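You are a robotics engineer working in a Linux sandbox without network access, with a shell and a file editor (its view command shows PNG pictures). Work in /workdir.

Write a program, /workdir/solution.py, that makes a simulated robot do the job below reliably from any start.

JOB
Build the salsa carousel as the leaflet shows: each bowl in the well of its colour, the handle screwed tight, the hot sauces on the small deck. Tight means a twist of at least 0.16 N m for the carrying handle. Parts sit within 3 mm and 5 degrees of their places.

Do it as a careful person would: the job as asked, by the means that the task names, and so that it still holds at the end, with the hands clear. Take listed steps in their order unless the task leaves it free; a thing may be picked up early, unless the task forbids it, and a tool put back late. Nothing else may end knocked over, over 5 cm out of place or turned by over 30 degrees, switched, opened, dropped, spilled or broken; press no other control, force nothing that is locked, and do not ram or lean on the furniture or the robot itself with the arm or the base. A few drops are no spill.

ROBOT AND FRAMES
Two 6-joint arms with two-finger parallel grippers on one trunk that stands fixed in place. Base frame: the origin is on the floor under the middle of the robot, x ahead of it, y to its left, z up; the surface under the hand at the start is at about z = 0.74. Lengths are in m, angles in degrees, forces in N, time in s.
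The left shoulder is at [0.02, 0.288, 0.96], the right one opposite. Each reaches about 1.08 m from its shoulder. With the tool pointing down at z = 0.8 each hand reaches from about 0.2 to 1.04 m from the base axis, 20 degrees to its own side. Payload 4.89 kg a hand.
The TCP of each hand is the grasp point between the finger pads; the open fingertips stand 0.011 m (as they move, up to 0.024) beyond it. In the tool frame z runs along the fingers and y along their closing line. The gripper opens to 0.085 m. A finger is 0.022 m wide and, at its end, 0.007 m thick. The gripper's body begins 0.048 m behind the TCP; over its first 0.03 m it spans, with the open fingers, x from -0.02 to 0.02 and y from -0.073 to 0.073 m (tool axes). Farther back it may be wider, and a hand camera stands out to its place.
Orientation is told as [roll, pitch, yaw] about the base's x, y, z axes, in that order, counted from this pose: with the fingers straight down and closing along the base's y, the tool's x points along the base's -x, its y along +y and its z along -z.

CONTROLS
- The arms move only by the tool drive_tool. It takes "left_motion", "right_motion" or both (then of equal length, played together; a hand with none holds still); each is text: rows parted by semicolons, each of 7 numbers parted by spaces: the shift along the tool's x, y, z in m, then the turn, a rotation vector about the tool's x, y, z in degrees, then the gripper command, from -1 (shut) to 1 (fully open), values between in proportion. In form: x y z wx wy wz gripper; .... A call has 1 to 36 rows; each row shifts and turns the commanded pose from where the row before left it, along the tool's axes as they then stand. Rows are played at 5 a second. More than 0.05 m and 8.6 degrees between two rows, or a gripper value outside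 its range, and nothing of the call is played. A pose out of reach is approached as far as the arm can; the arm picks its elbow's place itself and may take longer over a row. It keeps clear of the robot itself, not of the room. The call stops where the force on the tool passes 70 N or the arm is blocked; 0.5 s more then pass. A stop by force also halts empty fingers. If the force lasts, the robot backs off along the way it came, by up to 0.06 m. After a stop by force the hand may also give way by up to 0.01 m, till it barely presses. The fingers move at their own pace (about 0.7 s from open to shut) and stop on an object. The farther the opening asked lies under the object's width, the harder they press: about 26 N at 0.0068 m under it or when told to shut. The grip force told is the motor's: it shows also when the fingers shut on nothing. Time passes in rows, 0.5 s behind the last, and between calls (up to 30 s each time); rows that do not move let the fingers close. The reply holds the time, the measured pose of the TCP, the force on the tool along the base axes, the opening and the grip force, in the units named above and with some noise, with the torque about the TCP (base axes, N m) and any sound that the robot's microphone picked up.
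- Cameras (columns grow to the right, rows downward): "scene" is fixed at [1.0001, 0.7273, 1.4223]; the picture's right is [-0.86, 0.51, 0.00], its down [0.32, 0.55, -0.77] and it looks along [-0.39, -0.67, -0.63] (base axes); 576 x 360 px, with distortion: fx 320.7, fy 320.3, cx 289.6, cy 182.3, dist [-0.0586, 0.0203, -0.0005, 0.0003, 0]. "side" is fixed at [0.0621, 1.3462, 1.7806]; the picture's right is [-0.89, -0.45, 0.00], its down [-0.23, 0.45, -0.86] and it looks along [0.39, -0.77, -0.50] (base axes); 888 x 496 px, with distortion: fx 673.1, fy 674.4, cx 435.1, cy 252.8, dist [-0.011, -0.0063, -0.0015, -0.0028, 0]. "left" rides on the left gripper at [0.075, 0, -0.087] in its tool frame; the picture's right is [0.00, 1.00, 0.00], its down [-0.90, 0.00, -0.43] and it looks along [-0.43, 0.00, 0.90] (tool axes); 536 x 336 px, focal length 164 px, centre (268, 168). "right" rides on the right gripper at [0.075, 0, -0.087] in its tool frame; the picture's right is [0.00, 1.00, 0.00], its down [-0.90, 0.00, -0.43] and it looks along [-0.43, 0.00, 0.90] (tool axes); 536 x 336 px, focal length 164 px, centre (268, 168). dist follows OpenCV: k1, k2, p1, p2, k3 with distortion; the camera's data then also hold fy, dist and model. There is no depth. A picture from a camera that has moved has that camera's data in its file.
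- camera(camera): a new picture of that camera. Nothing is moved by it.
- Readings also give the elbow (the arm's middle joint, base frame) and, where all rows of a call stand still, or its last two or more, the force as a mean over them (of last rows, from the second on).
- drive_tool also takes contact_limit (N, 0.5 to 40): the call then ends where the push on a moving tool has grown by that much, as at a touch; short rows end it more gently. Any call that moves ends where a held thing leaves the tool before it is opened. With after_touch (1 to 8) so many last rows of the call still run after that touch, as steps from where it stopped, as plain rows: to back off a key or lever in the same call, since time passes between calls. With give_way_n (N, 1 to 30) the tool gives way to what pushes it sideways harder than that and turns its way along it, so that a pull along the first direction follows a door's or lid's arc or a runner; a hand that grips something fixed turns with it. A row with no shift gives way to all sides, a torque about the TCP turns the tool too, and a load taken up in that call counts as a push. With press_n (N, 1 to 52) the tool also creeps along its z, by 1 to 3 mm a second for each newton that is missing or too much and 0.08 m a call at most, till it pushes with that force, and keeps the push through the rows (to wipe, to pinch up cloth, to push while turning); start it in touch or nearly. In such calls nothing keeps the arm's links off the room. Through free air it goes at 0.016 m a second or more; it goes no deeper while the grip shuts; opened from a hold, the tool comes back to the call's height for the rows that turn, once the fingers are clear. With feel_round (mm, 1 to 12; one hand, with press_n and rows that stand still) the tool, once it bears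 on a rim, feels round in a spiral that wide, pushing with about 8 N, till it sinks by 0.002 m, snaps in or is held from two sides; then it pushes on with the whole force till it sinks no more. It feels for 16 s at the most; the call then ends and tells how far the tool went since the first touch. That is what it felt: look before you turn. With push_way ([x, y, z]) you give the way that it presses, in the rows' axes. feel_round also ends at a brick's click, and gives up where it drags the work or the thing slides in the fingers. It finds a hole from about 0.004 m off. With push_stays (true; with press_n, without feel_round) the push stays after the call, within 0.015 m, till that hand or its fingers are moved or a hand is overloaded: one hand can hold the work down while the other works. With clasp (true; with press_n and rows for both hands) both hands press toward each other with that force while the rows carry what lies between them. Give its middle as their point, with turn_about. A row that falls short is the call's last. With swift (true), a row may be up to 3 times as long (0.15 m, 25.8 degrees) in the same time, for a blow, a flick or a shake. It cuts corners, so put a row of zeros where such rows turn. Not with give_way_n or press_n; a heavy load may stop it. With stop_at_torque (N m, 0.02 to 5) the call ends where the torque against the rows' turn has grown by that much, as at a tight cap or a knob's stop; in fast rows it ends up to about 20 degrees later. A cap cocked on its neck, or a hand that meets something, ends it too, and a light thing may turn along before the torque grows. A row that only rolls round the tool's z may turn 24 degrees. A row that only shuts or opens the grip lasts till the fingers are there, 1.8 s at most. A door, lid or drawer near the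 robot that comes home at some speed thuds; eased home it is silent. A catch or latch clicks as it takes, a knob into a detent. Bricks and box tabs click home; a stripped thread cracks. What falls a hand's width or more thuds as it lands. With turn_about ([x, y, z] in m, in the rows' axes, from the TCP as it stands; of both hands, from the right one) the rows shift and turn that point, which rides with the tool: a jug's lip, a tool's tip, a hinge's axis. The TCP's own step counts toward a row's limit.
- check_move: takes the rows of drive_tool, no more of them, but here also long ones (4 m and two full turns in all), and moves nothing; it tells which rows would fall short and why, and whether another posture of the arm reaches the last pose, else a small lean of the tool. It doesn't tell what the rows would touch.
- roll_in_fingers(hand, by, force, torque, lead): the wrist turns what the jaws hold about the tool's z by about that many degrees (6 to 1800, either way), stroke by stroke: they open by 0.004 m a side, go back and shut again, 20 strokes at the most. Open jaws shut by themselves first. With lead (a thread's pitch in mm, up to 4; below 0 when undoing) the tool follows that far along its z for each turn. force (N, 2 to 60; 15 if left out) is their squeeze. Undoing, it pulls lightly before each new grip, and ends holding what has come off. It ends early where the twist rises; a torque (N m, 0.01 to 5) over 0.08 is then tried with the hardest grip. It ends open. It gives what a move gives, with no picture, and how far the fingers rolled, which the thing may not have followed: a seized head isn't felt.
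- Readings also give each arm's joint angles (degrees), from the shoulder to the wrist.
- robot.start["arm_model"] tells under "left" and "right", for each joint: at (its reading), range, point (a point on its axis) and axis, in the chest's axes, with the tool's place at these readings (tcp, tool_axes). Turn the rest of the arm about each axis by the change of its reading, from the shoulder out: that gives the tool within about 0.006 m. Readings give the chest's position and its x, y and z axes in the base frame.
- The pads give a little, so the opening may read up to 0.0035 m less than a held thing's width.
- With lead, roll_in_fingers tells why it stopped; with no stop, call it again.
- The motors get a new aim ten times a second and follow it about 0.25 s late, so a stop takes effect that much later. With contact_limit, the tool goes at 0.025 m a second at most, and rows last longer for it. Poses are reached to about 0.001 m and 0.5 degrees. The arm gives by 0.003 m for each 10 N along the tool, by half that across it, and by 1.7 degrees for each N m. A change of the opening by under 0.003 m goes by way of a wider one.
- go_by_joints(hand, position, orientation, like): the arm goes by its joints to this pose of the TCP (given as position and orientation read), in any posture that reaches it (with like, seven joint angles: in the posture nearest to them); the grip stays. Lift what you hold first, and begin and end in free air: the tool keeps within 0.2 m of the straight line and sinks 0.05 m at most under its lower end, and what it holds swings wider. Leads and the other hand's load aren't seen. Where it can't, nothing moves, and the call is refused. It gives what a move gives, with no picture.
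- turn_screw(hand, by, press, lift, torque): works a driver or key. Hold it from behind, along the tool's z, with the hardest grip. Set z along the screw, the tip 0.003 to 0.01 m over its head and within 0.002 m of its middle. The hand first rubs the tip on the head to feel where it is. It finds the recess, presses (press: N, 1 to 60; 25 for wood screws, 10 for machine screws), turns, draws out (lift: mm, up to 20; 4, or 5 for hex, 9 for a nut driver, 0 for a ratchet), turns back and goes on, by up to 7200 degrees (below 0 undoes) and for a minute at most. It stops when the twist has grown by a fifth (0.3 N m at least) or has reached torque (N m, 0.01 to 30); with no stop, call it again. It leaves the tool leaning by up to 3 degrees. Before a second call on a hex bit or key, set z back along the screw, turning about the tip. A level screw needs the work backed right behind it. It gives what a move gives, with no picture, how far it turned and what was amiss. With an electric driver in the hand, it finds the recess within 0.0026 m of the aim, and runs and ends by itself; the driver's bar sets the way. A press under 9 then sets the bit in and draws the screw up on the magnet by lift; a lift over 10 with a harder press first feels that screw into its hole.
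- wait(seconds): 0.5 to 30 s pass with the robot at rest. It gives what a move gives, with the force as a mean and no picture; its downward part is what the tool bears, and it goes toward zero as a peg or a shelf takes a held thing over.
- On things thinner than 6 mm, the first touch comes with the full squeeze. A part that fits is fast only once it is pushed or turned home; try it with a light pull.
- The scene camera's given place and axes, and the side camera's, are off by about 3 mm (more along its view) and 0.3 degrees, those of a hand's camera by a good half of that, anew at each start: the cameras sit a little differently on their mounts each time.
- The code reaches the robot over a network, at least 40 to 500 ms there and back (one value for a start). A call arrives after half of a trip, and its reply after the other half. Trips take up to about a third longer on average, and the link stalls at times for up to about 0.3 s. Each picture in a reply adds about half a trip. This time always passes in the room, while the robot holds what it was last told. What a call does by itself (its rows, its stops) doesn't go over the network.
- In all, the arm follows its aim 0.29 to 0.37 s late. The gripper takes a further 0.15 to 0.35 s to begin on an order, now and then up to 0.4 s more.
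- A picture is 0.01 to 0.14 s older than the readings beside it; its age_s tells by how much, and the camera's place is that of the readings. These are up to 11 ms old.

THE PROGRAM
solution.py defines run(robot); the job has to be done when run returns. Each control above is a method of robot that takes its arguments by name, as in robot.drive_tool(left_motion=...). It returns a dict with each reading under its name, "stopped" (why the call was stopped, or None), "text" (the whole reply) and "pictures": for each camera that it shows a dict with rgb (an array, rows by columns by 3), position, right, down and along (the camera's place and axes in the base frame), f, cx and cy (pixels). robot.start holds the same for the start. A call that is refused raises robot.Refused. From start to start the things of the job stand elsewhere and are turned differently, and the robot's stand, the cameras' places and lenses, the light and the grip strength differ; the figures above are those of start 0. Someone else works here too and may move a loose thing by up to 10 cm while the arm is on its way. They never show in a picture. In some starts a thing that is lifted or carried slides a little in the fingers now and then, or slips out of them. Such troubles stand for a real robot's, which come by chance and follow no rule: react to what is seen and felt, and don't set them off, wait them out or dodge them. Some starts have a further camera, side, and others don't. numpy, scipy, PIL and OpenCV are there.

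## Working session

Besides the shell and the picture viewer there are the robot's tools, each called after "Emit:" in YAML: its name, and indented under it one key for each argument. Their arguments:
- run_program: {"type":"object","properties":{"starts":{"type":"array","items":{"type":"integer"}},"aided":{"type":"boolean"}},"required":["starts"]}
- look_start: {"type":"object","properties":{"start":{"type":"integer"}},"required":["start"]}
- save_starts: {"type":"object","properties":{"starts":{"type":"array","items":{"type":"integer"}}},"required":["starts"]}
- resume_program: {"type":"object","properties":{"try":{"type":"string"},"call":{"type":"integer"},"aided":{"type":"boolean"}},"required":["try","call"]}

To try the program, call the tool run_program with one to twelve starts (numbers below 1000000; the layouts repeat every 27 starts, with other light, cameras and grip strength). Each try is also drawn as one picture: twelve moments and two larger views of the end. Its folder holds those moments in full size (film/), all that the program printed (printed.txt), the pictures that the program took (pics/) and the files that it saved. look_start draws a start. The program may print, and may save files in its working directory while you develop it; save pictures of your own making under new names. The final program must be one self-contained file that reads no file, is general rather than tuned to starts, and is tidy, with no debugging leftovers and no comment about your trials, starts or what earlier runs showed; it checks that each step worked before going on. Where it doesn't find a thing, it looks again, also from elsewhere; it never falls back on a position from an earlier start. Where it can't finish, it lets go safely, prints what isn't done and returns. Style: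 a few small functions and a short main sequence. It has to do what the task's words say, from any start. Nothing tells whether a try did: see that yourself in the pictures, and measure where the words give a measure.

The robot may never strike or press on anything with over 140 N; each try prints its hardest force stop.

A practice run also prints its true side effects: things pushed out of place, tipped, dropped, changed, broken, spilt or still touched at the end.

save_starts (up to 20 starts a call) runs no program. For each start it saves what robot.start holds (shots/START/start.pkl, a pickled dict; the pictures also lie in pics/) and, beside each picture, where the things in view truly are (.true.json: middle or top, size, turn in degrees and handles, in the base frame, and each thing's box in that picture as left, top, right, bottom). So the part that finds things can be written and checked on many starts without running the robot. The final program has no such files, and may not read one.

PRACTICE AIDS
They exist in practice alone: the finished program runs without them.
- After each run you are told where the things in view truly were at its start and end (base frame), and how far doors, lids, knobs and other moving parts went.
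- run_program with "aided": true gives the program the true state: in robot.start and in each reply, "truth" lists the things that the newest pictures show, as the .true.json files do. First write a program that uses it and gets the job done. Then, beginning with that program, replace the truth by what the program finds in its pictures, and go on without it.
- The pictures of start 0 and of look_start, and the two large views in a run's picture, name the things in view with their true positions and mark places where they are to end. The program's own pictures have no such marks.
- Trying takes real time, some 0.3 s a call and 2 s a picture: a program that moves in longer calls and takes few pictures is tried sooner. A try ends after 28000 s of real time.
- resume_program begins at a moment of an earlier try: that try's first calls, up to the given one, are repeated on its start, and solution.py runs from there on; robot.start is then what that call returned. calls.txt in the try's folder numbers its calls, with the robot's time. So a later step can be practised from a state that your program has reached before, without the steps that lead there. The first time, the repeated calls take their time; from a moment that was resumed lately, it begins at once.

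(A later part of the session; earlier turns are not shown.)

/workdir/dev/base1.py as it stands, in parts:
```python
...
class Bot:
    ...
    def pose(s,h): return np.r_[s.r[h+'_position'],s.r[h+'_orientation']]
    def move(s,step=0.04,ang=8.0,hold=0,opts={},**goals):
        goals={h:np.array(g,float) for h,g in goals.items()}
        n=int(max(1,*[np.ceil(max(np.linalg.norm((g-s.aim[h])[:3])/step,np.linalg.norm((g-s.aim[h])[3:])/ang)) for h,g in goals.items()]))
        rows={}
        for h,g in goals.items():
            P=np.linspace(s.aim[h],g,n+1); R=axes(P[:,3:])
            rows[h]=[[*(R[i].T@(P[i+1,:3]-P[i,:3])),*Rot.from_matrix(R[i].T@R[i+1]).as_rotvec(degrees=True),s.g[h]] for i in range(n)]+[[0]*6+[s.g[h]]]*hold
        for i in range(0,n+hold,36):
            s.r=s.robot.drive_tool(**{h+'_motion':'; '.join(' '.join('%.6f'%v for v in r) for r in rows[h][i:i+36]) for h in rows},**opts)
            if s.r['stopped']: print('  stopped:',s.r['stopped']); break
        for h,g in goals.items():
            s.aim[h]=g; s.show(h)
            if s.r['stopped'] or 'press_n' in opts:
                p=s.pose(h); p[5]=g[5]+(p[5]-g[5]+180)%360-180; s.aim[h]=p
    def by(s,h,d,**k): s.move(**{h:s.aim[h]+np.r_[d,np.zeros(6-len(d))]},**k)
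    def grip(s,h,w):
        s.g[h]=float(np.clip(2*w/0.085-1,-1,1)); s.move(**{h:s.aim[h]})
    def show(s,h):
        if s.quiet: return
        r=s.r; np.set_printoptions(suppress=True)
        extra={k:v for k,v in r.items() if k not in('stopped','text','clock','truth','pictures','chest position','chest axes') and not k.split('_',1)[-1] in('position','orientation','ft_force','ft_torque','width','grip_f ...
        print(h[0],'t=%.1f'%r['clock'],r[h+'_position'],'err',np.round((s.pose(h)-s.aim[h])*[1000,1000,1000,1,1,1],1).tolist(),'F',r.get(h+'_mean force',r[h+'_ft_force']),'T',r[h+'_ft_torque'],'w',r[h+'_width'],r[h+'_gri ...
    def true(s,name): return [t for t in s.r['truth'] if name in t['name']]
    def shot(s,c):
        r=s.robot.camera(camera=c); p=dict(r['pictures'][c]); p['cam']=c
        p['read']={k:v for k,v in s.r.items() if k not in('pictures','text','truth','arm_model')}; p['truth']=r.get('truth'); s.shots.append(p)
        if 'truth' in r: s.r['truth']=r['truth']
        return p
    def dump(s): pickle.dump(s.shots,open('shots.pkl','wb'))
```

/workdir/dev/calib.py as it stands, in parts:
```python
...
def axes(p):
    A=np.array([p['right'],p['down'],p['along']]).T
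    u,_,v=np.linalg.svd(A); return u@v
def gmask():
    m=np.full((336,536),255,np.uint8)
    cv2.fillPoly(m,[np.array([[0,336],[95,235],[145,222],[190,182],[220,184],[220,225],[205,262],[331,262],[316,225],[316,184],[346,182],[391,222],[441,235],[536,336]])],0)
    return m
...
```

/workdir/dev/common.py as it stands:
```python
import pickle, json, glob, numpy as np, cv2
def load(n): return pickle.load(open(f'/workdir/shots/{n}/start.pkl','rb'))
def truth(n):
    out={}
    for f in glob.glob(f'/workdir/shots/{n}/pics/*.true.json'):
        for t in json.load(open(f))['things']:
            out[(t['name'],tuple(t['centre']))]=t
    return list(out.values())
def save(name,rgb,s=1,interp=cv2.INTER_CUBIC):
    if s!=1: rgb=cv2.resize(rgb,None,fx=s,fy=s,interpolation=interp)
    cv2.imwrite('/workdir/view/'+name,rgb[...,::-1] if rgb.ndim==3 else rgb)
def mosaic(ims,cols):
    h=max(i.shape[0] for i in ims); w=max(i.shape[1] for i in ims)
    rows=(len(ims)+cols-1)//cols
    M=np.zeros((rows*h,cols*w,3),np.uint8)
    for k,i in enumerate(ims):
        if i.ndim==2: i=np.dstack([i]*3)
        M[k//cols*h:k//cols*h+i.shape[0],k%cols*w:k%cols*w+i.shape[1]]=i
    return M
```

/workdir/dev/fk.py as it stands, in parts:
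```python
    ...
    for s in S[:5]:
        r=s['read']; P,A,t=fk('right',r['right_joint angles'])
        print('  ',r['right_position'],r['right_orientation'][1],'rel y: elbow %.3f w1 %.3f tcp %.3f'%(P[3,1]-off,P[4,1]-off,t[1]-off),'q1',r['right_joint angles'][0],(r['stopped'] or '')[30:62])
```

View /workdir/view/a.png

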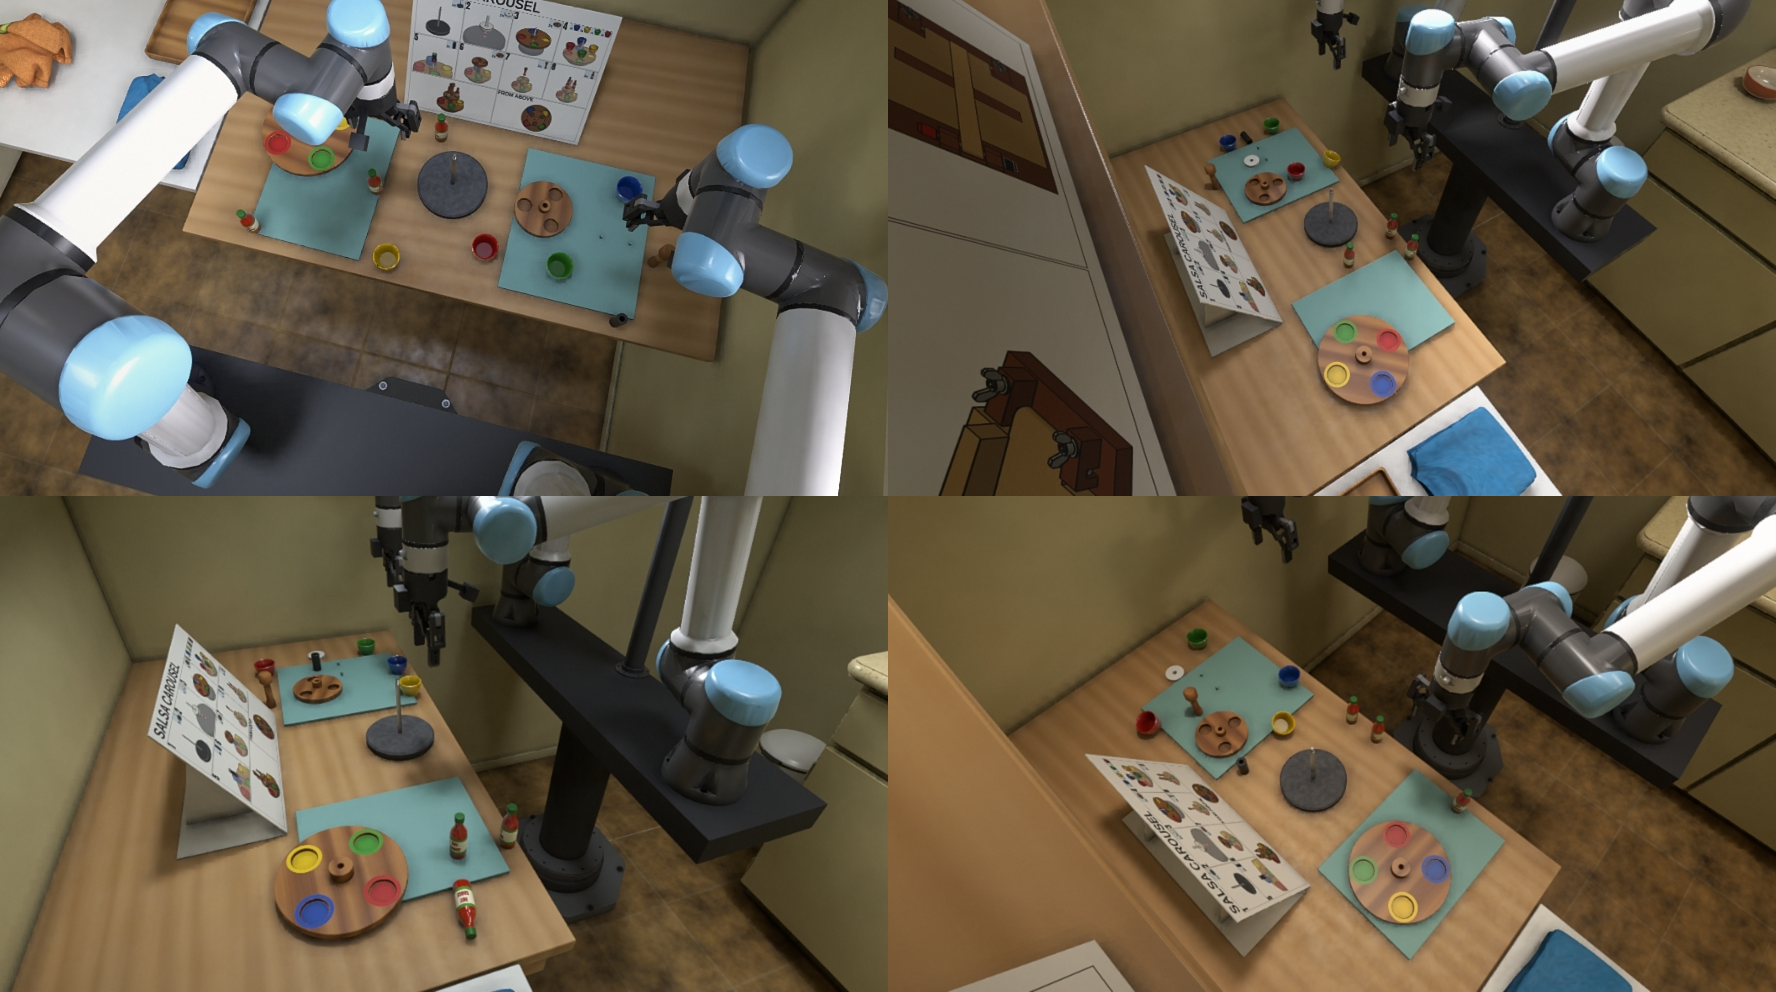

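```bash
cd /workdir/dev; cat > ortho0.py <<'E'
from calib import *
def ortho(p,z=0.74,res=0.004):
    X,Y=np.meshgrid(np.arange(1.3,0.25,-res),np.arange(0.85,-0.95,-res),indexing='ij')
    q=(np.dstack([X,Y,X*0+z])-p['position'])@axes(p)
    uv=(q[...,:2]/np.maximum(q[...,2:],1e-3)*p['f']+[p['cx']-.5,p['cy']-.5]).astype(np.float32)
    im=cv2.remap(p['rgb'].astype(np.float32),uv[...,0],uv[...,1],cv2.INTER_LINEAR)
    m=cv2.remap(gmask(),uv[...,0],uv[...,1],cv2.INTER_NEAREST)>0
    im[~m]=np.nan
    return im
if __name__=='__main__':
    import warnings; warnings.simplefilter('ignore')
    ims=[]
    for n in (28,30,32,35,40,44,45,46,51):
        S=pickle.load(open(f'../runs/007_start{n}/shots.pkl','rb'))
        O=np.array([ortho(p) for p in S]); M=np.nanmedian(O,0)
        ims.append(np.nan_to_num(M).astype(np.uint8))
        print(n,[np.nanmedian(O[i::2,120:170,200:250],axis=(0,1,2)).round() for i in (0,1)],'gain/pic',np.round([np.nanmedian((o/M)[70:200,100:380]) for o in O[::2]],2))
    save('a.png',mosaic(ims,3),1.2)
E
python3 ortho0.py
```

```text
28 [array([136., 112.,  81.], dtype=float32), array([146., 121.,  86.], dtype=float32)] gain/pic [0.99 0.99 1.   1.02 0.97 1.   0.95 1.01 0.99 0.95 0.98 0.98 1.   1.04]
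30 [array([113., 103.,  95.], dtype=float32), array([117., 109., 102.], dtype=float32)] gain/pic [1.01 0.98 1.   0.91 1.01 1.01 0.97 0.99 0.92 0.99 1.05 0.99 0.93 0.98]
32 [array([101.,  94.,  84.], dtype=float32), array([115., 102.,  90.], dtype=float32)] gain/pic [1.06 0.96 0.97 1.   0.88 1.05 0.91 0.93 1.05 0.98 1.08 0.98 1.02 1.03]
35 [array([140., 105.,  92.], dtype=float32), array([129.,  94.,  81.], dtype=float32)] gain/pic [1.   1.04 1.01 1.   1.   1.12 1.15 0.97 1.11 1.14 1.09 1.05 1.05 1.07]
40 [array([181., 149.,  99.], dtype=float32), array([165., 142.,  97.], dtype=float32)] gain/pic [0.96 1.03 0.99 1.06 1.   1.14 1.05 0.95 1.03 1.07 1.03 1.07 0.93 1.13]
44 [array([126.,  98.,  80.], dtype=float32), array([110.,  86.,  64.], dtype=float32)] gain/pic [1.2  1.05 1.07 1.02 0.96 1.   1.15 1.08 1.13 1.25 1.08 1.1  1.13 1.04]
45 [array([153., 116.,  99.], dtype=float32), array([100.,  92.,  83.], dtype=float32)] gain/pic [1.05 1.05 1.1  1.02 1.07 1.06 1.08 1.01 1.13 1.06 1.02 1.   1.1  1.15]
46 [array([221., 226., 174.], dtype=float32), array([148., 154., 108.], dtype=float32)] gain/pic [1.25 1.24 1.19 1.09 1.13 1.21 1.19 1.1  1.21 1.28 1.21 1.   1.   1.12]
51 [array([120., 118.,  86.], dtype=float32), array([99., 93., 84.], dtype=float32)] gain/pic [1.01 1.   0.97 1.01 0.98 1.06 1.03 1.   0.96 1.   0.98 1.01 1.03 1.  ]
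```

View /workdir/view/a.png

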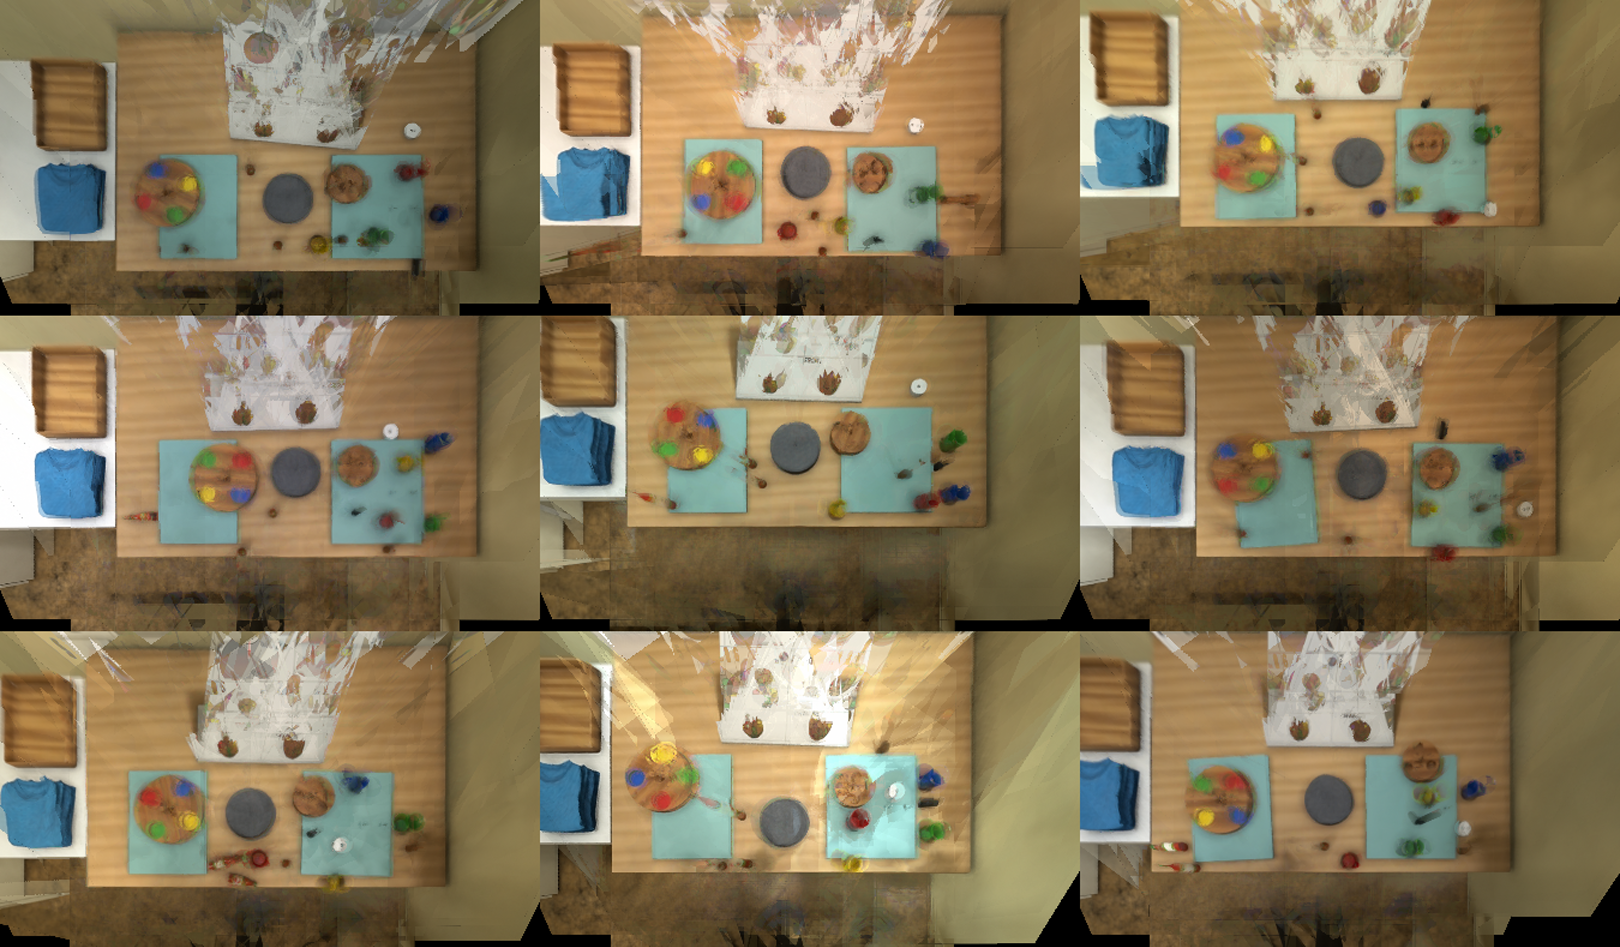

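```bash
cd /workdir; cat > dev/mech.py <<'E'
def tip(w): return 0.011+np.sqrt(0.05715**2-(w/2-0.005)**2)-0.0431
def tool(base,w,low,tilt,yaw):
    t=np.radians(tilt); f=np.array([np.cos(np.radians(yaw)),np.sin(np.radians(yaw))])
    return np.r_[np.array(base[:2])-f*0.01*np.sin(t),base[2]+low+tip(w)*np.cos(t)+0.011*abs(np.sin(t)),0,-tilt,yaw]
def up(g,z): g=g.copy(); g[2]=z; return g
def base(t): return np.r_[t['centre'][:2],t['foot_top_z'][0]]
def rep(b,h,name):
    b.shot(h); print('   TRUE',[(t['centre'],t['tilt'],t['foot_top_z'],t['yaw']) for t in b.true(name)])
def pick(b,h,name,w,low,tilt,yaw,k=0,near=None):
    print('PICK',name); b.quiet=True
    b.shot('scene'); T=b.true(name)
    if not T: b.shot('side'); T=b.true(name)
    T=[t for t in T if t['foot_top_z'][0]<0.76]
    p=base(T[0]); b.g[h]=min(1,2*(w+0.025)/0.085-1)
    for i in range(2):
        b.move(**{h:up(tool(p,w,low,tilt,yaw),1.02-0.1*i)}); b.shot(h); p=min([base(t) for t in b.true(name)],key=lambda q:np.linalg.norm(q-p))
    g=tool(p,w,low,tilt,yaw); b.move(**{h:up(g,g[2]+0.04)}); settle(b,h,up(g,g[2]+0.035)); b.quiet=False
    b.by(h,[0,0,g[2]-b.pose(h)[2]],opts=dict(contact_limit=4)); b.grip(h,0); b.by(h,[0,0,0.03],step=0.008,hold=4); rep(b,h,name)
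    q=min([base(t) for t in b.true(name)],key=lambda q:np.linalg.norm(q-p)); off=q-b.pose(h)[:3]
    b.quiet=True; b.move(**{h:up(g,1.06)},step=0.02); b.quiet=False
    return off,yaw,tilt
def settle(b,h,g):
    for i in range(6):
        d=g[:3]-b.pose(h)[:3]
        if np.linalg.norm(d[:2])<0.0006 and abs(d[2])<0.002: break
        b.by(h,d*0.8)
def place(b,h,name,held,at,mouth,yaw,w,release=True):
    off,y0,tilt=held; off=Rot.from_euler('z',yaw-y0,degrees=True).apply(off); b.quiet=True
    g=np.r_[at()-off,0,-tilt,yaw]; b.move(**{h:up(g,1.06)},step=0.025); b.shot(h)
    g=np.r_[at()-off,0,-tilt,yaw]
    b.move(**{h:up(g,mouth-off[2]+0.012)},step=0.02); settle(b,h,up(g,mouth-off[2]+0.005)); b.quiet=False; rep(b,h,name); print('   want',at())
    b.by(h,[0,0,g[2]-0.006-b.pose(h)[2]],step=0.005,opts=dict(contact_limit=4)); b.by(h,[0,0,0],hold=3); rep(b,h,name)
    if release:
        b.quiet=True; b.grip(h,w+0.016); 
        if tilt: b.by(h,-axes(b.aim[h][3:])[:,2]*0.04,step=0.01)
        else: b.by(h,[0,0,0.04],step=0.01)
        rep(b,h,name); b.move(**{h:up(b.aim[h],1.04)})
E
cat dev/base1.py dev/mech.py - > solution.py <<'E'
def run(robot):
    b=Bot(robot); R,L='right','left'
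    LP=[0.42,0.48,1.1,0,0,0]; RP=[0.40,-0.3,1.12,0,0,0]
    try:
        b.move(left=LP)
        def rod(z): return lambda: np.r_[b.true('foot')[0]['centre'][:2],0.74+z]
        place(b,R,'ring',pick(b,R,'ring',0.05,0.002,35,-10),rod(0.016),0.907,30,0.05)
        b.move(right=RP)
        place(b,L,'large',pick(b,L,'large',0.04,0.015,35,0),rod(0.026),0.907,-30,0.04)
        b.move(left=LP)
    finally: b.dump()
E
```

```text
(no output)
```

Emit:
run_program:
  starts: [11]
  aided: true

```text
start 11: the program ran to its end; ended at 90 s after 53 calls; force stops 0; side effects: none; picture: runs/008_start11/film.png
truly, at the start (base frame, m): carousel foot middle [0.643, 0.077, 0.823], turned 38.0 degrees; bearing ring middle [0.747, -0.323, 0.755], turned 177.0 degrees; large deck middle [0.706, 0.353, 0.768], turned -2.0 degrees; spacer tube middle [0.795, -0.416, 0.765], turned -8.0 degrees; small deck middle [0.717, -0.139, 0.767], turned -156.0 degrees; red salsa bowl middle [0.481, -0.013, 0.758], turned -172.0 degrees; green salsa bowl middle [0.577, -0.444, 0.758], turned -164.0 degrees; yellow salsa bowl middle [0.569, -0.11, 0.768], turned -82.0 degrees; blue salsa bowl middle [0.473, -0.181, 0.763], turned -57.0 degrees; hot sauce bottle middle [0.54, 0.271, 0.798], turned 108.0 degrees; hot sauce bottle middle [0.494, 0.403, 0.798], turned -129.0 degrees; hot sauce bottle middle [0.463, 0.103, 0.788], turned 75.0 degrees; carrying handle middle [0.479, -0.346, 0.788], turned 82.0 degrees; bowl board middle [0.663, -0.25, 0.75], turned -90.0 degrees
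truly, at the end (base frame, m): carousel foot middle [0.643, 0.077, 0.823], turned 38.0 degrees; bearing ring middle [0.643, 0.078, 0.769], turned -142.0 degrees; large deck middle [0.643, 0.078, 0.792], turned -32.0 degrees; spacer tube middle [0.795, -0.416, 0.765], turned -8.0 degrees; small deck middle [0.717, -0.139, 0.767], turned -156.0 degrees; red salsa bowl middle [0.481, -0.013, 0.758], turned -172.0 degrees; green salsa bowl middle [0.577, -0.444, 0.758], turned -164.0 degrees; yellow salsa bowl middle [0.569, -0.11, 0.768], turned -82.0 degrees; blue salsa bowl middle [0.473, -0.181, 0.763], turned -57.0 degrees; hot sauce bottle middle [0.54, 0.271, 0.798], turned 108.0 degrees; hot sauce bottle middle [0.494, 0.403, 0.798], turned -129.0 degrees; hot sauce bottle middle [0.463, 0.103, 0.788], turned 75.0 degrees; carrying handle middle [0.479, -0.346, 0.788], turned 82.0 degrees; deck board middle [0.656, 0.355, 0.745], turned -92.0 degrees
0.7428, -0.322, 0.7757] err [1.4, 0.2, 0.9, 0.0, 0.1, 0.2] F [-0.5, 0.4, -0.1] T [0.01, -0.04, 0.0] w 0.075 0.0 
r t=14.7 [0.7427, -0.3221, 0.7758] err [1.3, 0.1, 1.0, 0.0, 0.1, 0.1] F [0.12, -0.06, 0.06] T [0.02, 0.05, 0.02] w 0.0493 29.8 
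r t=17.1 [0.7417, -0.322, 0.8057] err [0.3, 0.2, 0.9, 0.0, 0.1, 0.1] F [-0.14, -0.43, -0.12] T [0.01, -0.01, 0.0] w 0.0493 29.4 
   TRUE [([0.746, -0.323, 0.785], 0, [0.78, 0.79], 177.0)]
   TRUE [([0.643, 0.078, 0.917], 0, [0.912, 0.922], -143.0)]
   want [0.643 0.077 0.756]
  stopped: stopped in row 33 (right hand): the force on the tool changed by as much as was asked; the commanded pose now lies on the row's line, as far along as the tool got
r t=36.7 [0.639, 0.0753, 0.7897] err [1.0, -0.5, 15.9, 0.1, -0.2, 0.0] F [0.2, -1.2, 0.2] T [0.07, -0.04, -0.02] w 0.0493 29.9 {'stopped in row 33 (right hand)': "the force on the tool changed by as much as was asked; the commanded pose now lies on the row's line, as far along as the tool got"}
r t=38.4 [0.6389, 0.0754, 0.7898] err [-0.1, 0.1, 0.1, -0.1, 0.1, 0.0] F [1.07, -2.1, 0.52] T [-0.03, -0.08, -0.04] w 0.0493 30.1 
   TRUE [([0.643, 0.078, 0.769], 0, [0.764, 0.774], -143.0)]
   TRUE [([0.643, 0.078, 0.769], 0, [0.764, 0.774], -142.0)]
PICK large
l t=56.4 [0.6985, 0.352, 0.7894] err [-1.3, -1.0, 0.7, 0.0, 0.1, 0.0] F [-0.4, -0.6, 0.4] T [0.02, 0.02, -0.01] w 0.0652 0.0 
l t=58.7 [0.6985, 0.3523, 0.7895] err [-1.3, -0.7, 0.8, 0.0, 0.1, 0.0] F [-0.26, -0.1, -0.06] T [-0.08, 0.07, 0.01] w 0.0398 29.6 
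l t=61.1 [0.7, 0.3527, 0.8185] err [0.2, -0.3, -0.2, 0.0, 0.1, 0.0] F [0.1, 0.04, -3.41] T [-0.02, 0.03, -0.01] w 0.0398 29.9 
   TRUE [([0.707, 0.353, 0.797], 0, [0.779, 0.815], -2.0)]
   TRUE [([0.643, 0.077, 0.93], 0, [0.912, 0.949], -32.0)]
   want [0.643 0.077 0.766]
  stopped: stopped in row 31 (left hand): the force on the tool changed by as much as was asked; the commanded pose now lies on the row's line, as far along as the tool got
l t=79.3 [0.6365, 0.0803, 0.8134] err [1.0, -0.5, 13.1, 0.2, -0.2, -0.2] F [0.5, 0.3, -1.1] T [-0.03, -0.04, 0.01] w 0.0398 29.7 {'stopped in row 31 (left hand)': "the force on the tool changed by as much as was asked; the commanded pose now lies on the row's line, as far along as the tool got"}
l t=80.9 [0.6365, 0.0811, 0.8134] err [0.0, 0.8, 0.0, 0.0, 0.1, -0.0] F [0.27, -0.4, -3.13] T [-0.03, -0.01, 0.0] w 0.0398 29.6 
   TRUE [([0.643, 0.078, 0.792], 0, [0.773, 0.811], -32.0)]
   TRUE [([0.643, 0.078, 0.792], 0, [0.774, 0.81], -32.0)]
```

```bash
cd /workdir; cat dev/base1.py dev/mech.py - > solution.py <<'E'
def run(robot):
    b=Bot(robot); R,L='right','left'
    LP=[0.42,0.48,1.1,0,0,0]; RP=[0.40,-0.3,1.12,0,0,0]
    try:
        def rod(z): return lambda: np.r_[b.true('foot')[0]['centre'][:2],0.74+z]
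        def well(deck,r,a,z):
            def f():
                t=b.true(deck)[0]; A=np.radians(t['yaw']+a); return np.r_[t['centre'][:2]+r*np.array([np.cos(A),np.sin(A)]),0.74+z]
            return f
        place(b,R,'yellow',pick(b,R,'yellow',0.057,0.018,0,0),well('large',0.078,45,0.038),0.786,90,0.057)
        place(b,R,'green',pick(b,R,'green',0.057,0.016,25,-70),well('large',0.078,-45,0.038),0.786,30,0.057)
        print(b.true('large'))
        place(b,R,'spacer',pick(b,R,'spacer',0.024,0.025,30,-50),rod(0.07),0.907,0,0.024)
        place(b,R,'small',pick(b,R,'small',0.025,0.017,0,0),rod(0.12),0.907,0,0.025)
        place(b,R,'handle',pick(b,R,'handle',0.031,0.07,0,0),rod(0.154),0.907,100,0.031,release=False)
    finally: b.dump()
E
sed -i "s/and 'joints allow' not in k}/and 'joints allow' not in k and 'stopped' not in k}/; s/print('  stopped:',s.r\['stopped'\])/print('  stopped:',s.r['stopped'][:70])/" solution.py dev/base1.py
```

```text
(no output)
```

Emit:
resume_program:
  try: "008_start11"
  call: 53
  aided: true

```text
start 11: the program ran to its end; ended at 266 s after 124 calls; force stops 0; side effects: salsa handle is still touched; picture: runs/009_start11/film.png
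truly, at the start (base frame, m): carousel foot middle [0.643, 0.077, 0.823], turned 38.0 degrees; bearing ring middle [0.747, -0.323, 0.755], turned 177.0 degrees; large deck middle [0.706, 0.353, 0.768], turned -2.0 degrees; spacer tube middle [0.795, -0.416, 0.765], turned -8.0 degrees; small deck middle [0.717, -0.139, 0.767], turned -156.0 degrees; red salsa bowl middle [0.481, -0.013, 0.758], turned -172.0 degrees; green salsa bowl middle [0.577, -0.444, 0.758], turned -164.0 degrees; yellow salsa bowl middle [0.569, -0.11, 0.768], turned -82.0 degrees; blue salsa bowl middle [0.473, -0.181, 0.763], turned -57.0 degrees; hot sauce bottle middle [0.54, 0.271, 0.798], turned 108.0 degrees; hot sauce bottle middle [0.494, 0.403, 0.798], turned -129.0 degrees; hot sauce bottle middle [0.463, 0.103, 0.788], turned 75.0 degrees; carrying handle middle [0.479, -0.346, 0.788], turned 82.0 degrees; bowl board middle [0.663, -0.25, 0.75], turned -90.0 degrees
truly, at the end (base frame, m): carousel foot middle [0.643, 0.077, 0.823], turned 38.0 degrees; bearing ring middle [0.643, 0.078, 0.769], turned -142.0 degrees; large deck middle [0.643, 0.077, 0.792], turned -31.0 degrees; spacer tube middle [0.643, 0.076, 0.835], turned 30.0 degrees; small deck middle [0.643, 0.078, 0.877], turned -156.0 degrees; red salsa bowl middle [0.481, -0.013, 0.758], turned -172.0 degrees; green salsa bowl middle [0.662, 0.002, 0.8], turned -64.0 degrees; yellow salsa bowl middle [0.719, 0.096, 0.8], turned 8.0 degrees; blue salsa bowl middle [0.473, -0.181, 0.763], turned -57.0 degrees; hot sauce bottle middle [0.54, 0.271, 0.798], turned 108.0 degrees; hot sauce bottle middle [0.494, 0.403, 0.798], turned -129.0 degrees; hot sauce bottle middle [0.463, 0.103, 0.788], turned 75.0 degrees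; carrying handle middle [0.643, 0.077, 0.951], turned -178.0 degrees; carousel leaflet middle [0.955, 0.099, 0.873], turned -89.0 degrees; deck board middle [0.656, 0.355, 0.745], turned -92.0 degrees; bowl board middle [0.663, -0.25, 0.75], turned -90.0 degrees
0)]
   TRUE [([0.643, 0.077, 0.938], 0, [0.913, 0.963], 41.0)]
   want [0.643 0.077 0.81 ]
  stopped: stopped in row 11 (right hand): the force on the tool changed by as mu
r t=195.5 [0.638, 0.0778, 0.9208] err [0.7, 0.2, 65.2, 0.0, 0.2, -0.1] F [0.6, -1.6, 0.1] T [-0.01, 0.01, 0.01] w 0.0238 29.9 
r t=197.2 [0.638, 0.0778, 0.9209] err [0.0, 0.0, 0.1, 0.0, 0.0, -0.0] F [0.42, -0.39, -0.19] T [-0.05, -0.02, 0.0] w 0.0238 29.5 
   TRUE [([0.643, 0.078, 0.894], 0, [0.869, 0.919], 41.0)]
   TRUE [([0.643, 0.076, 0.835], 0, [0.81, 0.86], 30.0)]
PICK small
r t=214.2 [0.7179, -0.1378, 0.7914] err [1.1, 0.5, -0.9, 0.2, -0.1, 0.2] F [-0.4, 0.9, 0.4] T [-0.03, 0.0, 0.02] w 0.0502 0.2 
r t=215.9 [0.7179, -0.1379, 0.7916] err [1.1, 0.4, -0.7, 0.2, -0.1, 0.2] F [0.07, -0.04, 0.11] T [0.02, 0.04, 0.02] w 0.0243 29.6 
r t=218.3 [0.7169, -0.1383, 0.8224] err [0.1, -0.0, 0.1, 0.2, -0.1, 0.2] F [0.1, 0.03, -1.26] T [0.0, 0.0, 0.01] w 0.0243 29.4 
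   TRUE [([0.716, -0.138, 0.798], 0, [0.781, 0.815], -156.0)]
   TRUE [([0.643, 0.077, 0.93], 0, [0.913, 0.947], -156.0)]
   want [0.643 0.077 0.86 ]
  stopped: stopped in row 12 (right hand): the force on the tool changed by as mu
r t=231.2 [0.6442, 0.0775, 0.9019] err [-1.4, 0.0, 5.9, 0.2, -0.1, 0.2] F [0.6, -0.1, 0.6] T [0.04, -0.03, 0.0] w 0.0243 29.7 
r t=232.8 [0.6442, 0.0775, 0.9019] err [0.0, 0.0, 0.0, 0.0, 0.0, 0.0] F [0.13, 0.05, -0.09] T [0.0, -0.02, 0.04] w 0.0243 29.6 
   TRUE [([0.643, 0.078, 0.877], 0, [0.86, 0.894], -156.0)]
   TRUE [([0.643, 0.078, 0.877], 0, [0.86, 0.894], -156.0)]
PICK handle
r t=247.6 [0.4795, -0.3456, 0.8347] err [0.3, -0.4, 2.7, -0.1, 0.0, -0.2] F [0.1, -0.7, -0.8] T [0.0, 0.02, 0.02] w 0.0564 0.1 
r t=249.2 [0.4795, -0.3456, 0.8347] err [0.3, -0.4, 2.7, -0.1, 0.0, -0.2] F [-0.14, 0.04, 0.08] T [0.03, 0.01, 0.02] w 0.0315 30.3 
r t=251.7 [0.479, -0.3458, 0.8634] err [-0.2, -0.6, 1.4, -0.1, 0.0, -0.2] F [0.07, 0.1, -0.25] T [-0.03, 0.0, 0.0] w 0.0315 30.1 
   TRUE [([0.478, -0.346, 0.817], 0, [0.769, 0.866], 82.0)]
   TRUE [([0.642, 0.078, 0.962], 0, [0.914, 1.011], -178.0)]
   want [0.643 0.077 0.894]
  stopped: stopped in row 5 (right hand): the force on the tool changed by as muc
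r t=263.8 [0.643, 0.0773, 0.9969] err [1.1, -1.0, 14.1, 0.1, 0.0, -0.3] F [-0.3, 0.5, 1.1] T [0.01, -0.04, -0.03] w 0.0315 29.6 
r t=265.4 [0.643, 0.0773, 0.9969] err [0.0, 0.0, 0.0, 0.0, 0.0, 0.0] F [0.16, -0.08, 0.03] T [-0.01, 0.03, 0.0] w 0.0315 30.1 
   TRUE [([0.643, 0.077, 0.951], 0, [0.902, 0.999], -178.0)]
```

```bash
cd /workdir; head -c 4300 runs/009*/printed.txt | cut -c1-170; tail -2 runs/009*/calls.txt; ls -d runs/009*
```

```text
PICK yellow
r t=98.6 [0.5689, -0.1099, 0.7873] err [-0.7, 0.8, -0.1, -0.1, -0.1, -0.1] F [-1.1, 0.2, -0.2] T [0.03, -0.01, -0.01] w 0.0823 0.1 
r t=100.9 [0.5688, -0.1099, 0.7874] err [-0.8, 0.8, -0.0, -0.1, -0.1, -0.1] F [0.19, 0.15, 0.01] T [-0.02, -0.01, 0.0] w 0.0569 29.6 
r t=103.4 [0.5701, -0.1101, 0.8171] err [0.5, 0.6, -0.3, -0.1, -0.1, -0.1] F [-0.02, 0.08, -0.61] T [0.0, 0.0, -0.04] w 0.0569 29.6 
   TRUE [([0.57, -0.11, 0.798], 0, [0.78, 0.816], -82.0)]
   TRUE [([0.72, 0.096, 0.809], 0, [0.79, 0.827], 8.0)]
   want [0.71900087 0.09554618 0.778     ]
  stopped: stopped in row 4 (right hand): the force on the tool changed by as muc
r t=118.4 [0.7188, 0.0965, 0.8184] err [-0.4, 0.6, 10.1, 0.0, 0.0, -0.1] F [-1.5, -0.5, 0.5] T [0.04, 0.06, 0.03] w 0.0569 29.4 
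r t=120.1 [0.7189, 0.0964, 0.8187] err [0.1, -0.1, 0.3, 0.0, 0.0, 0.0] F [-0.56, 0.17, 0.88] T [0.01, 0.03, -0.01] w 0.0569 29.5 
   TRUE [([0.719, 0.097, 0.799], 0, [0.781, 0.818], 8.0)]
   TRUE [([0.719, 0.096, 0.8], 0, [0.782, 0.818], 8.0)]
PICK green
r t=137.3 [0.5747, -0.4413, 0.7788] err [0.2, -0.5, 1.3, 0.1, -0.2, 0.1] F [0.0, 0.8, -0.7] T [-0.01, 0.03, 0.02] w 0.0824 0.0 
r t=139.6 [0.5748, -0.4412, 0.7792] err [0.3, -0.4, 1.7, 0.1, -0.2, 0.2] F [0.12, 0.03, 0.29] T [-0.03, -0.02, -0.03] w 0.0575 29.8 
r t=142.0 [0.5768, -0.4419, 0.8084] err [2.3, -1.1, 0.9, 0.1, -0.2, 0.1] F [-0.19, 0.09, -0.6] T [0.01, -0.03, -0.01] w 0.0575 29.5 
   TRUE [([0.578, -0.445, 0.788], 0, [0.769, 0.806], -164.0)]
   TRUE [([0.663, 0.001, 0.81], 0, [0.792, 0.829], -64.0)]
   want [0.66186991 0.00131693 0.778     ]
  stopped: stopped in row 4 (right hand): the force on the tool changed by as muc
r t=157.5 [0.6597, -0.0003, 0.8198] err [1.9, -0.4, 10.2, -0.2, -0.1, 0.2] F [-0.8, 0.3, 0.8] T [0.05, 0.01, 0.0] w 0.0575 30.0 
r t=159.1 [0.6585, -0.0006, 0.8202] err [-1.2, -0.3, 0.4, 0.0, 0.0, 0.0] F [0.07, 0.46, 1.12] T [0.04, 0.0, -0.05] w 0.0575 30.0 
   TRUE [([0.662, 0.001, 0.8], 0, [0.781, 0.818], -64.0)]
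   TRUE [([0.662, 0.002, 0.8], 0, [0.782, 0.818], -64.0)]
[{'name': 'large deck', 'centre': [0.643, 0.077, 0.792], 'size': [0.22, 0.22, 0.036], 'yaw': -31.0, 'tilt': 0, 'foot_top_z': [0.774, 0.81]}]
PICK spacer
r t=176.3 [0.7907, -0.4132, 0.7911] err [-1.1, 0.3, -2.0, 0.1, 0.0, 0.1] F [-0.5, -0.4, -0.2] T [0.02, 0.02, -0.01] w 0.0491 0.1 
r t=178.4 [0.7907, -0.4132, 0.7912] err [-1.1, 0.3, -1.9, 0.1, 0.0, 0.2] F [0.01, 0.16, 0.09] T [0.03, -0.02, 0.01] w 0.0238 30.7 
r t=180.8 [0.7912, -0.4123, 0.8214] err [-0.6, 1.2, -1.7, 0.1, 0.0, 0.2] F [0.11, -0.03, -0.04] T [0.03, 0.05, -0.04] w 0.0238 30.0 
   TRUE [([0.795, -0.416, 0.795], 0, [0.77, 0.82], -9.0)]
   TRUE [([0.643, 0.077, 0.938], 0, [0.913, 0.963], 41.0)]
   want [0.643 0.077 0.81 ]
  stopped: stopped in row 11 (right hand): the force on the tool changed by as mu
r t=195.5 [0.638, 0.0778, 0.9208] err [0.7, 0.2, 65.2, 0.0, 0.2, -0.1] F [0.6, -1.6, 0.1] T [-0.01, 0.01, 0.01] w 0.0238 29.9 
r t=197.2 [0.638, 0.0778, 0.9209] err [0.0, 0.0, 0.1, 0.0, 0.0, -0.0] F [0.42, -0.39, -0.19] T [-0.05, -0.02, 0.0] w 0.0238 29.5 
   TRUE [([0.643, 0.078, 0.894], 0, [0.869, 0.919], 41.0)]
   TRUE [([0.643, 0.076, 0.835], 0, [0.81, 0.86], 30.0)]
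PICK small
r t=214.2 [0.7179, -0.1378, 0.7914] err [1.1, 0.5, -0.9, 0.2, -0.1, 0.2] F [-0.4, 0.9, 0.4] T [-0.03, 0.0, 0.02] w 0.0502 0.2 
r t=215.9 [0.7179, -0.1379, 0.7916] err [1.1, 0.4, -0.7, 0.2, -0.1, 0.2] F [0.07, -0.04, 0.11] T [0.02, 0.04, 0.02] w 0.0243 29.6 
r t=218.3 [0.7169, -0.1383, 0.8224] err [0.1, -0.0, 0.1, 0.2, -0.1, 0.2] F [0.1, 0.03, -1.26] T [0.0, 0.0, 0.01] w 0.0243 29.4 
   TRUE [([0.716, -0.138, 0.798], 0, [0.781, 0.815], -156.0)]
   TRUE [([0.643, 0.077, 0.93], 0, [0.913, 0.947], -156.0)]
   want [0.643 0.077 0.86 ]
  stopped: stopped in row 12 (right hand): the force on the tool changed by as mu
r t=231.2 [0.6442, 0.0775, 0.9019] err [-1.4, 0.0, 5.9, 0.2, -0.1, 0.2] F [0.6, -0.1, 0.6] T [0.04, -0.03, 0.0] w 0.0243 29.7 
r t=232.8 [0.6442, 0.0775, 0.9019] err [0.0, 0.0, 0.0, 0.0, 0.0, 0.0] F [0.13, 0.05, -0.09] T [0.0, -0.02, 0.04] w 0.0243 29.6 
   TRUE [([0.643, 0.078, 0.877], 0, [0.86, 0.894], -156.0)]
   TRUE [([0.643, 0.078, 0.877], 0, [0.86, 0.894], -156.0)]
PICK handle
r t=247.6 [0.4795, -0.3456, 0.8347] err [0.3, -0.4, 2.7, -0.1, 0.0, -0.2] F [0.1, -0.7, 
176 265.4 s drive_tool
177 265.6 s camera
runs/009_start11
```

```bash
cd /workdir; cat dev/base1.py dev/mech.py - > solution.py <<'E'
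def run(robot):
    b=Bot(robot); R,L='right','left'
    def st():
        b.shot('scene'); print('  ',[(t['name'][:10],t['centre'],t['yaw'],t['tilt']) for t in b.r['truth'] if t['name'] in('carousel foot','large deck','small deck','carrying handle')])
    b.grip(R,0.05); b.by(R,[0,0,0],hold=10); st()
    for i in range(7):
        t=time.time()
        b.r=robot.roll_in_fingers(hand=R,by=360,force=15,torque=0.22,lead=1.25)
        print('\n'.join(l for l in b.r['text'].split('\n') if not l.startswith(('left_','chest','right_elbow','right_joint','right_grip','right_ori'))).replace('\n',' | '),round(time.time()-t)); st()
        if b.r['stopped']: break
E
```

```text
(no output)
```

Emit:
resume_program:
  try: "009_start11"
  call: 176
  aided: true

```text
start 11: the program ran to its end; ended at 453 s after 15 calls; force stops 0; side effects: none; picture: runs/010_start11/film.png
truly, at the start (base frame, m): carousel foot middle [0.643, 0.077, 0.823], turned 38.0 degrees; bearing ring middle [0.747, -0.323, 0.755], turned 177.0 degrees; large deck middle [0.706, 0.353, 0.768], turned -2.0 degrees; spacer tube middle [0.795, -0.416, 0.765], turned -8.0 degrees; small deck middle [0.717, -0.139, 0.767], turned -156.0 degrees; red salsa bowl middle [0.481, -0.013, 0.758], turned -172.0 degrees; green salsa bowl middle [0.577, -0.444, 0.758], turned -164.0 degrees; yellow salsa bowl middle [0.569, -0.11, 0.768], turned -82.0 degrees; blue salsa bowl middle [0.473, -0.181, 0.763], turned -57.0 degrees; hot sauce bottle middle [0.54, 0.271, 0.798], turned 108.0 degrees; hot sauce bottle middle [0.494, 0.403, 0.798], turned -129.0 degrees; hot sauce bottle middle [0.463, 0.103, 0.788], turned 75.0 degrees; carrying handle middle [0.479, -0.346, 0.788],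 turned 82.0 degrees; bowl board middle [0.663, -0.25, 0.75], turned -90.0 degrees
truly, at the end (base frame, m): carousel foot middle [0.643, 0.077, 0.823], turned 38.0 degrees; large deck middle [0.643, 0.077, 0.792], turned -31.0 degrees; spacer tube middle [0.643, 0.076, 0.835], turned 30.0 degrees; small deck middle [0.643, 0.078, 0.877], turned -156.0 degrees; red salsa bowl middle [0.481, -0.013, 0.758], turned -172.0 degrees; green salsa bowl middle [0.662, 0.002, 0.8], turned -64.0 degrees; yellow salsa bowl middle [0.719, 0.096, 0.8], turned 8.0 degrees; blue salsa bowl middle [0.473, -0.181, 0.763], turned -57.0 degrees; hot sauce bottle middle [0.54, 0.271, 0.798], turned 108.0 degrees; hot sauce bottle middle [0.494, 0.403, 0.798], turned -129.0 degrees; hot sauce bottle middle [0.463, 0.103, 0.788], turned 75.0 degrees; carrying handle middle [0.643, 0.077, 0.943], turned -178.0 degrees; carousel leaflet middle [0.955, 0.099, 0.873], turned -89.0 degrees; deck board middle [0.656, 0.355, 0.745], turned -92.0 degrees; bowl board middle [0.663, -0.25, 0.75], turned -90.0 degrees
2, 0.0, 0.02] | right_width: 0.0473 | fingers rolled: 360.0 | strokes: 3 33
   [('carousel f', [0.643, 0.077, 0.823], 38.0, 0), ('large deck', [0.643, 0.077, 0.792], -31.0, 0), ('small deck', [0.643, 0.078, 0.877], -156.0, 0), ('carrying h', [0.643, 0.077, 0.95], -178.0, 0)]
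clock: 322.3 | right_position: [0.6431, 0.0769, 0.9946] | right_ft_force: [-0.1, 0.4, 0.3] | right_mean force: [-0.02, -0.12, 0.01] | right_ft_torque: [0.01, -0.01, 0.02] | right_width: 0.0473 | fingers rolled: 360.0 | strokes: 3 42
   [('carousel f', [0.643, 0.077, 0.823], 38.0, 0), ('large deck', [0.643, 0.077, 0.792], -31.0, 0), ('small deck', [0.643, 0.078, 0.877], -156.0, 0), ('carrying h', [0.643, 0.077, 0.949], -178.0, 0)]
clock: 352.8 | right_position: [0.6431, 0.076, 0.9942] | right_ft_force: [-0.3, -0.4, 0.4] | right_mean force: [-0.25, 0.03, -0.02] | right_ft_torque: [-0.01, -0.01, 0.0] | right_width: 0.0473 | fingers rolled: 360.0 | strokes: 3 42
   [('carousel f', [0.643, 0.077, 0.823], 38.0, 0), ('large deck', [0.643, 0.077, 0.792], -31.0, 0), ('small deck', [0.643, 0.078, 0.877], -156.0, 0), ('carrying h', [0.643, 0.077, 0.947], -178.0, 0)]
clock: 383.0 | right_position: [0.6428, 0.0769, 0.9937] | right_ft_force: [-0.1, -0.1, 0.2] | right_mean force: [-0.24, -0.14, 0.03] | right_ft_torque: [0.01, -0.01, 0.01] | right_width: 0.0473 | fingers rolled: 360.0 | strokes: 3 41
   [('carousel f', [0.643, 0.077, 0.823], 38.0, 0), ('large deck', [0.643, 0.077, 0.792], -31.0, 0), ('small deck', [0.643, 0.078, 0.877], -156.0, 0), ('carrying h', [0.643, 0.077, 0.946], -178.0, 0)]
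clock: 413.9 | right_position: [0.643, 0.0765, 0.9928] | right_ft_force: [0.0, 0.2, 0.1] | right_mean force: [0.17, 0.14, 0.1] | right_ft_torque: [-0.02, 0.01, 0.01] | right_width: 0.0473 | fingers rolled: 360.0 | strokes: 3 37
   [('carousel f', [0.643, 0.077, 0.823], 38.0, 0), ('large deck', [0.643, 0.077, 0.792], -31.0, 0), ('small deck', [0.643, 0.078, 0.877], -156.0, 0), ('carrying h', [0.643, 0.077, 0.945], -178.0, 0)]
clock: 452.2 | right_position: [0.6426, 0.0775, 0.9918] | right_ft_force: [0.1, 0.1, 0.7] | right_mean force: [0.1, -0.03, 0.06] | right_ft_torque: [0.03, 0.01, 0.03] | right_width: 0.047 | fingers rolled: 308.0 | strokes: 4 | stopped: the twist at the wrist rose to the torque asked for 51
   [('carousel f', [0.643, 0.077, 0.823], 38.0, 0), ('large deck', [0.643, 0.077, 0.792], -31.0, 0), ('small deck', [0.643, 0.078, 0.877], -156.0, 0), ('carrying h', [0.643, 0.077, 0.943], -178.0, 0)]
```

```bash
cd /workdir; head -c 3000 runs/010*/printed.txt
```

```text
r t=266.8 [0.6428, 0.0774, 0.9969] err [0.0, 0.0, 0.0, 0.0, 0.0, 0.0] F [-0.03, 0.12, 0.15] T [-0.03, -0.02, 0.0] w 0.0498 0.1 
r t=269.9 [0.6428, 0.0774, 0.9969] err [0.0, 0.0, 0.0, 0.0, 0.0, 0.0] F [0.06, -0.13, -0.13] T [-0.04, 0.0, 0.03] w 0.0498 0.0 
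   [('carousel f', [0.643, 0.077, 0.823], 38.0, 0), ('large deck', [0.643, 0.077, 0.792], -31.0, 0), ('small deck', [0.643, 0.078, 0.877], -156.0, 0), ('carrying h', [0.643, 0.077, 0.951], -178.0, 0)]
clock: 291.5 | right_position: [0.6429, 0.077, 0.9957] | right_ft_force: [-1.0, 0.2, 0.3] | right_mean force: [-0.19, -0.12, -0.24] | right_ft_torque: [-0.02, 0.0, 0.02] | right_width: 0.0473 | fingers rolled: 360.0 | strokes: 3 33
   [('carousel f', [0.643, 0.077, 0.823], 38.0, 0), ('large deck', [0.643, 0.077, 0.792], -31.0, 0), ('small deck', [0.643, 0.078, 0.877], -156.0, 0), ('carrying h', [0.643, 0.077, 0.95], -178.0, 0)]
clock: 322.3 | right_position: [0.6431, 0.0769, 0.9946] | right_ft_force: [-0.1, 0.4, 0.3] | right_mean force: [-0.02, -0.12, 0.01] | right_ft_torque: [0.01, -0.01, 0.02] | right_width: 0.0473 | fingers rolled: 360.0 | strokes: 3 42
   [('carousel f', [0.643, 0.077, 0.823], 38.0, 0), ('large deck', [0.643, 0.077, 0.792], -31.0, 0), ('small deck', [0.643, 0.078, 0.877], -156.0, 0), ('carrying h', [0.643, 0.077, 0.949], -178.0, 0)]
clock: 352.8 | right_position: [0.6431, 0.076, 0.9942] | right_ft_force: [-0.3, -0.4, 0.4] | right_mean force: [-0.25, 0.03, -0.02] | right_ft_torque: [-0.01, -0.01, 0.0] | right_width: 0.0473 | fingers rolled: 360.0 | strokes: 3 42
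   [('carousel f', [0.643, 0.077, 0.823], 38.0, 0), ('large deck', [0.643, 0.077, 0.792], -31.0, 0), ('small deck', [0.643, 0.078, 0.877], -156.0, 0), ('carrying h', [0.643, 0.077, 0.947], -178.0, 0)]
clock: 383.0 | right_position: [0.6428, 0.0769, 0.9937] | right_ft_force: [-0.1, -0.1, 0.2] | right_mean force: [-0.24, -0.14, 0.03] | right_ft_torque: [0.01, -0.01, 0.01] | right_width: 0.0473 | fingers rolled: 360.0 | strokes: 3 41
   [('carousel f', [0.643, 0.077, 0.823], 38.0, 0), ('large deck', [0.643, 0.077, 0.792], -31.0, 0), ('small deck', [0.643, 0.078, 0.877], -156.0, 0), ('carrying h', [0.643, 0.077, 0.946], -178.0, 0)]
clock: 413.9 | right_position: [0.643, 0.0765, 0.9928] | right_ft_force: [0.0, 0.2, 0.1] | right_mean force: [0.17, 0.14, 0.1] | right_ft_torque: [-0.02, 0.01, 0.01] | right_width: 0.0473 | fingers rolled: 360.0 | strokes: 3 37
   [('carousel f', [0.643, 0.077, 0.823], 38.0, 0), ('large deck', [0.643, 0.077, 0.792], -31.0, 0), ('small deck', [0.643, 0.078, 0.877], -156.0, 0), ('carrying h', [0.643, 0.077, 0.945], -178.0, 0)]
clock: 452.2 | right_position: [0.6426, 0.0775, 0.9918] | right_ft_force: [0.1, 0.1, 0.7] | right_mean force: [0.1, -0.03, 0.06] | right_ft_torque: [0.03, 0.01, 0.03] | right_width: 0.047 | fingers rolled: 308.0 | strokes: 4 | stopped: the twist at the wrist rose to the torque asked for 51
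   [('carousel f', [0.643, 0.077, 0.823], 38.0, 0), ('large deck', [0.643, 0.077, 0.792]
```

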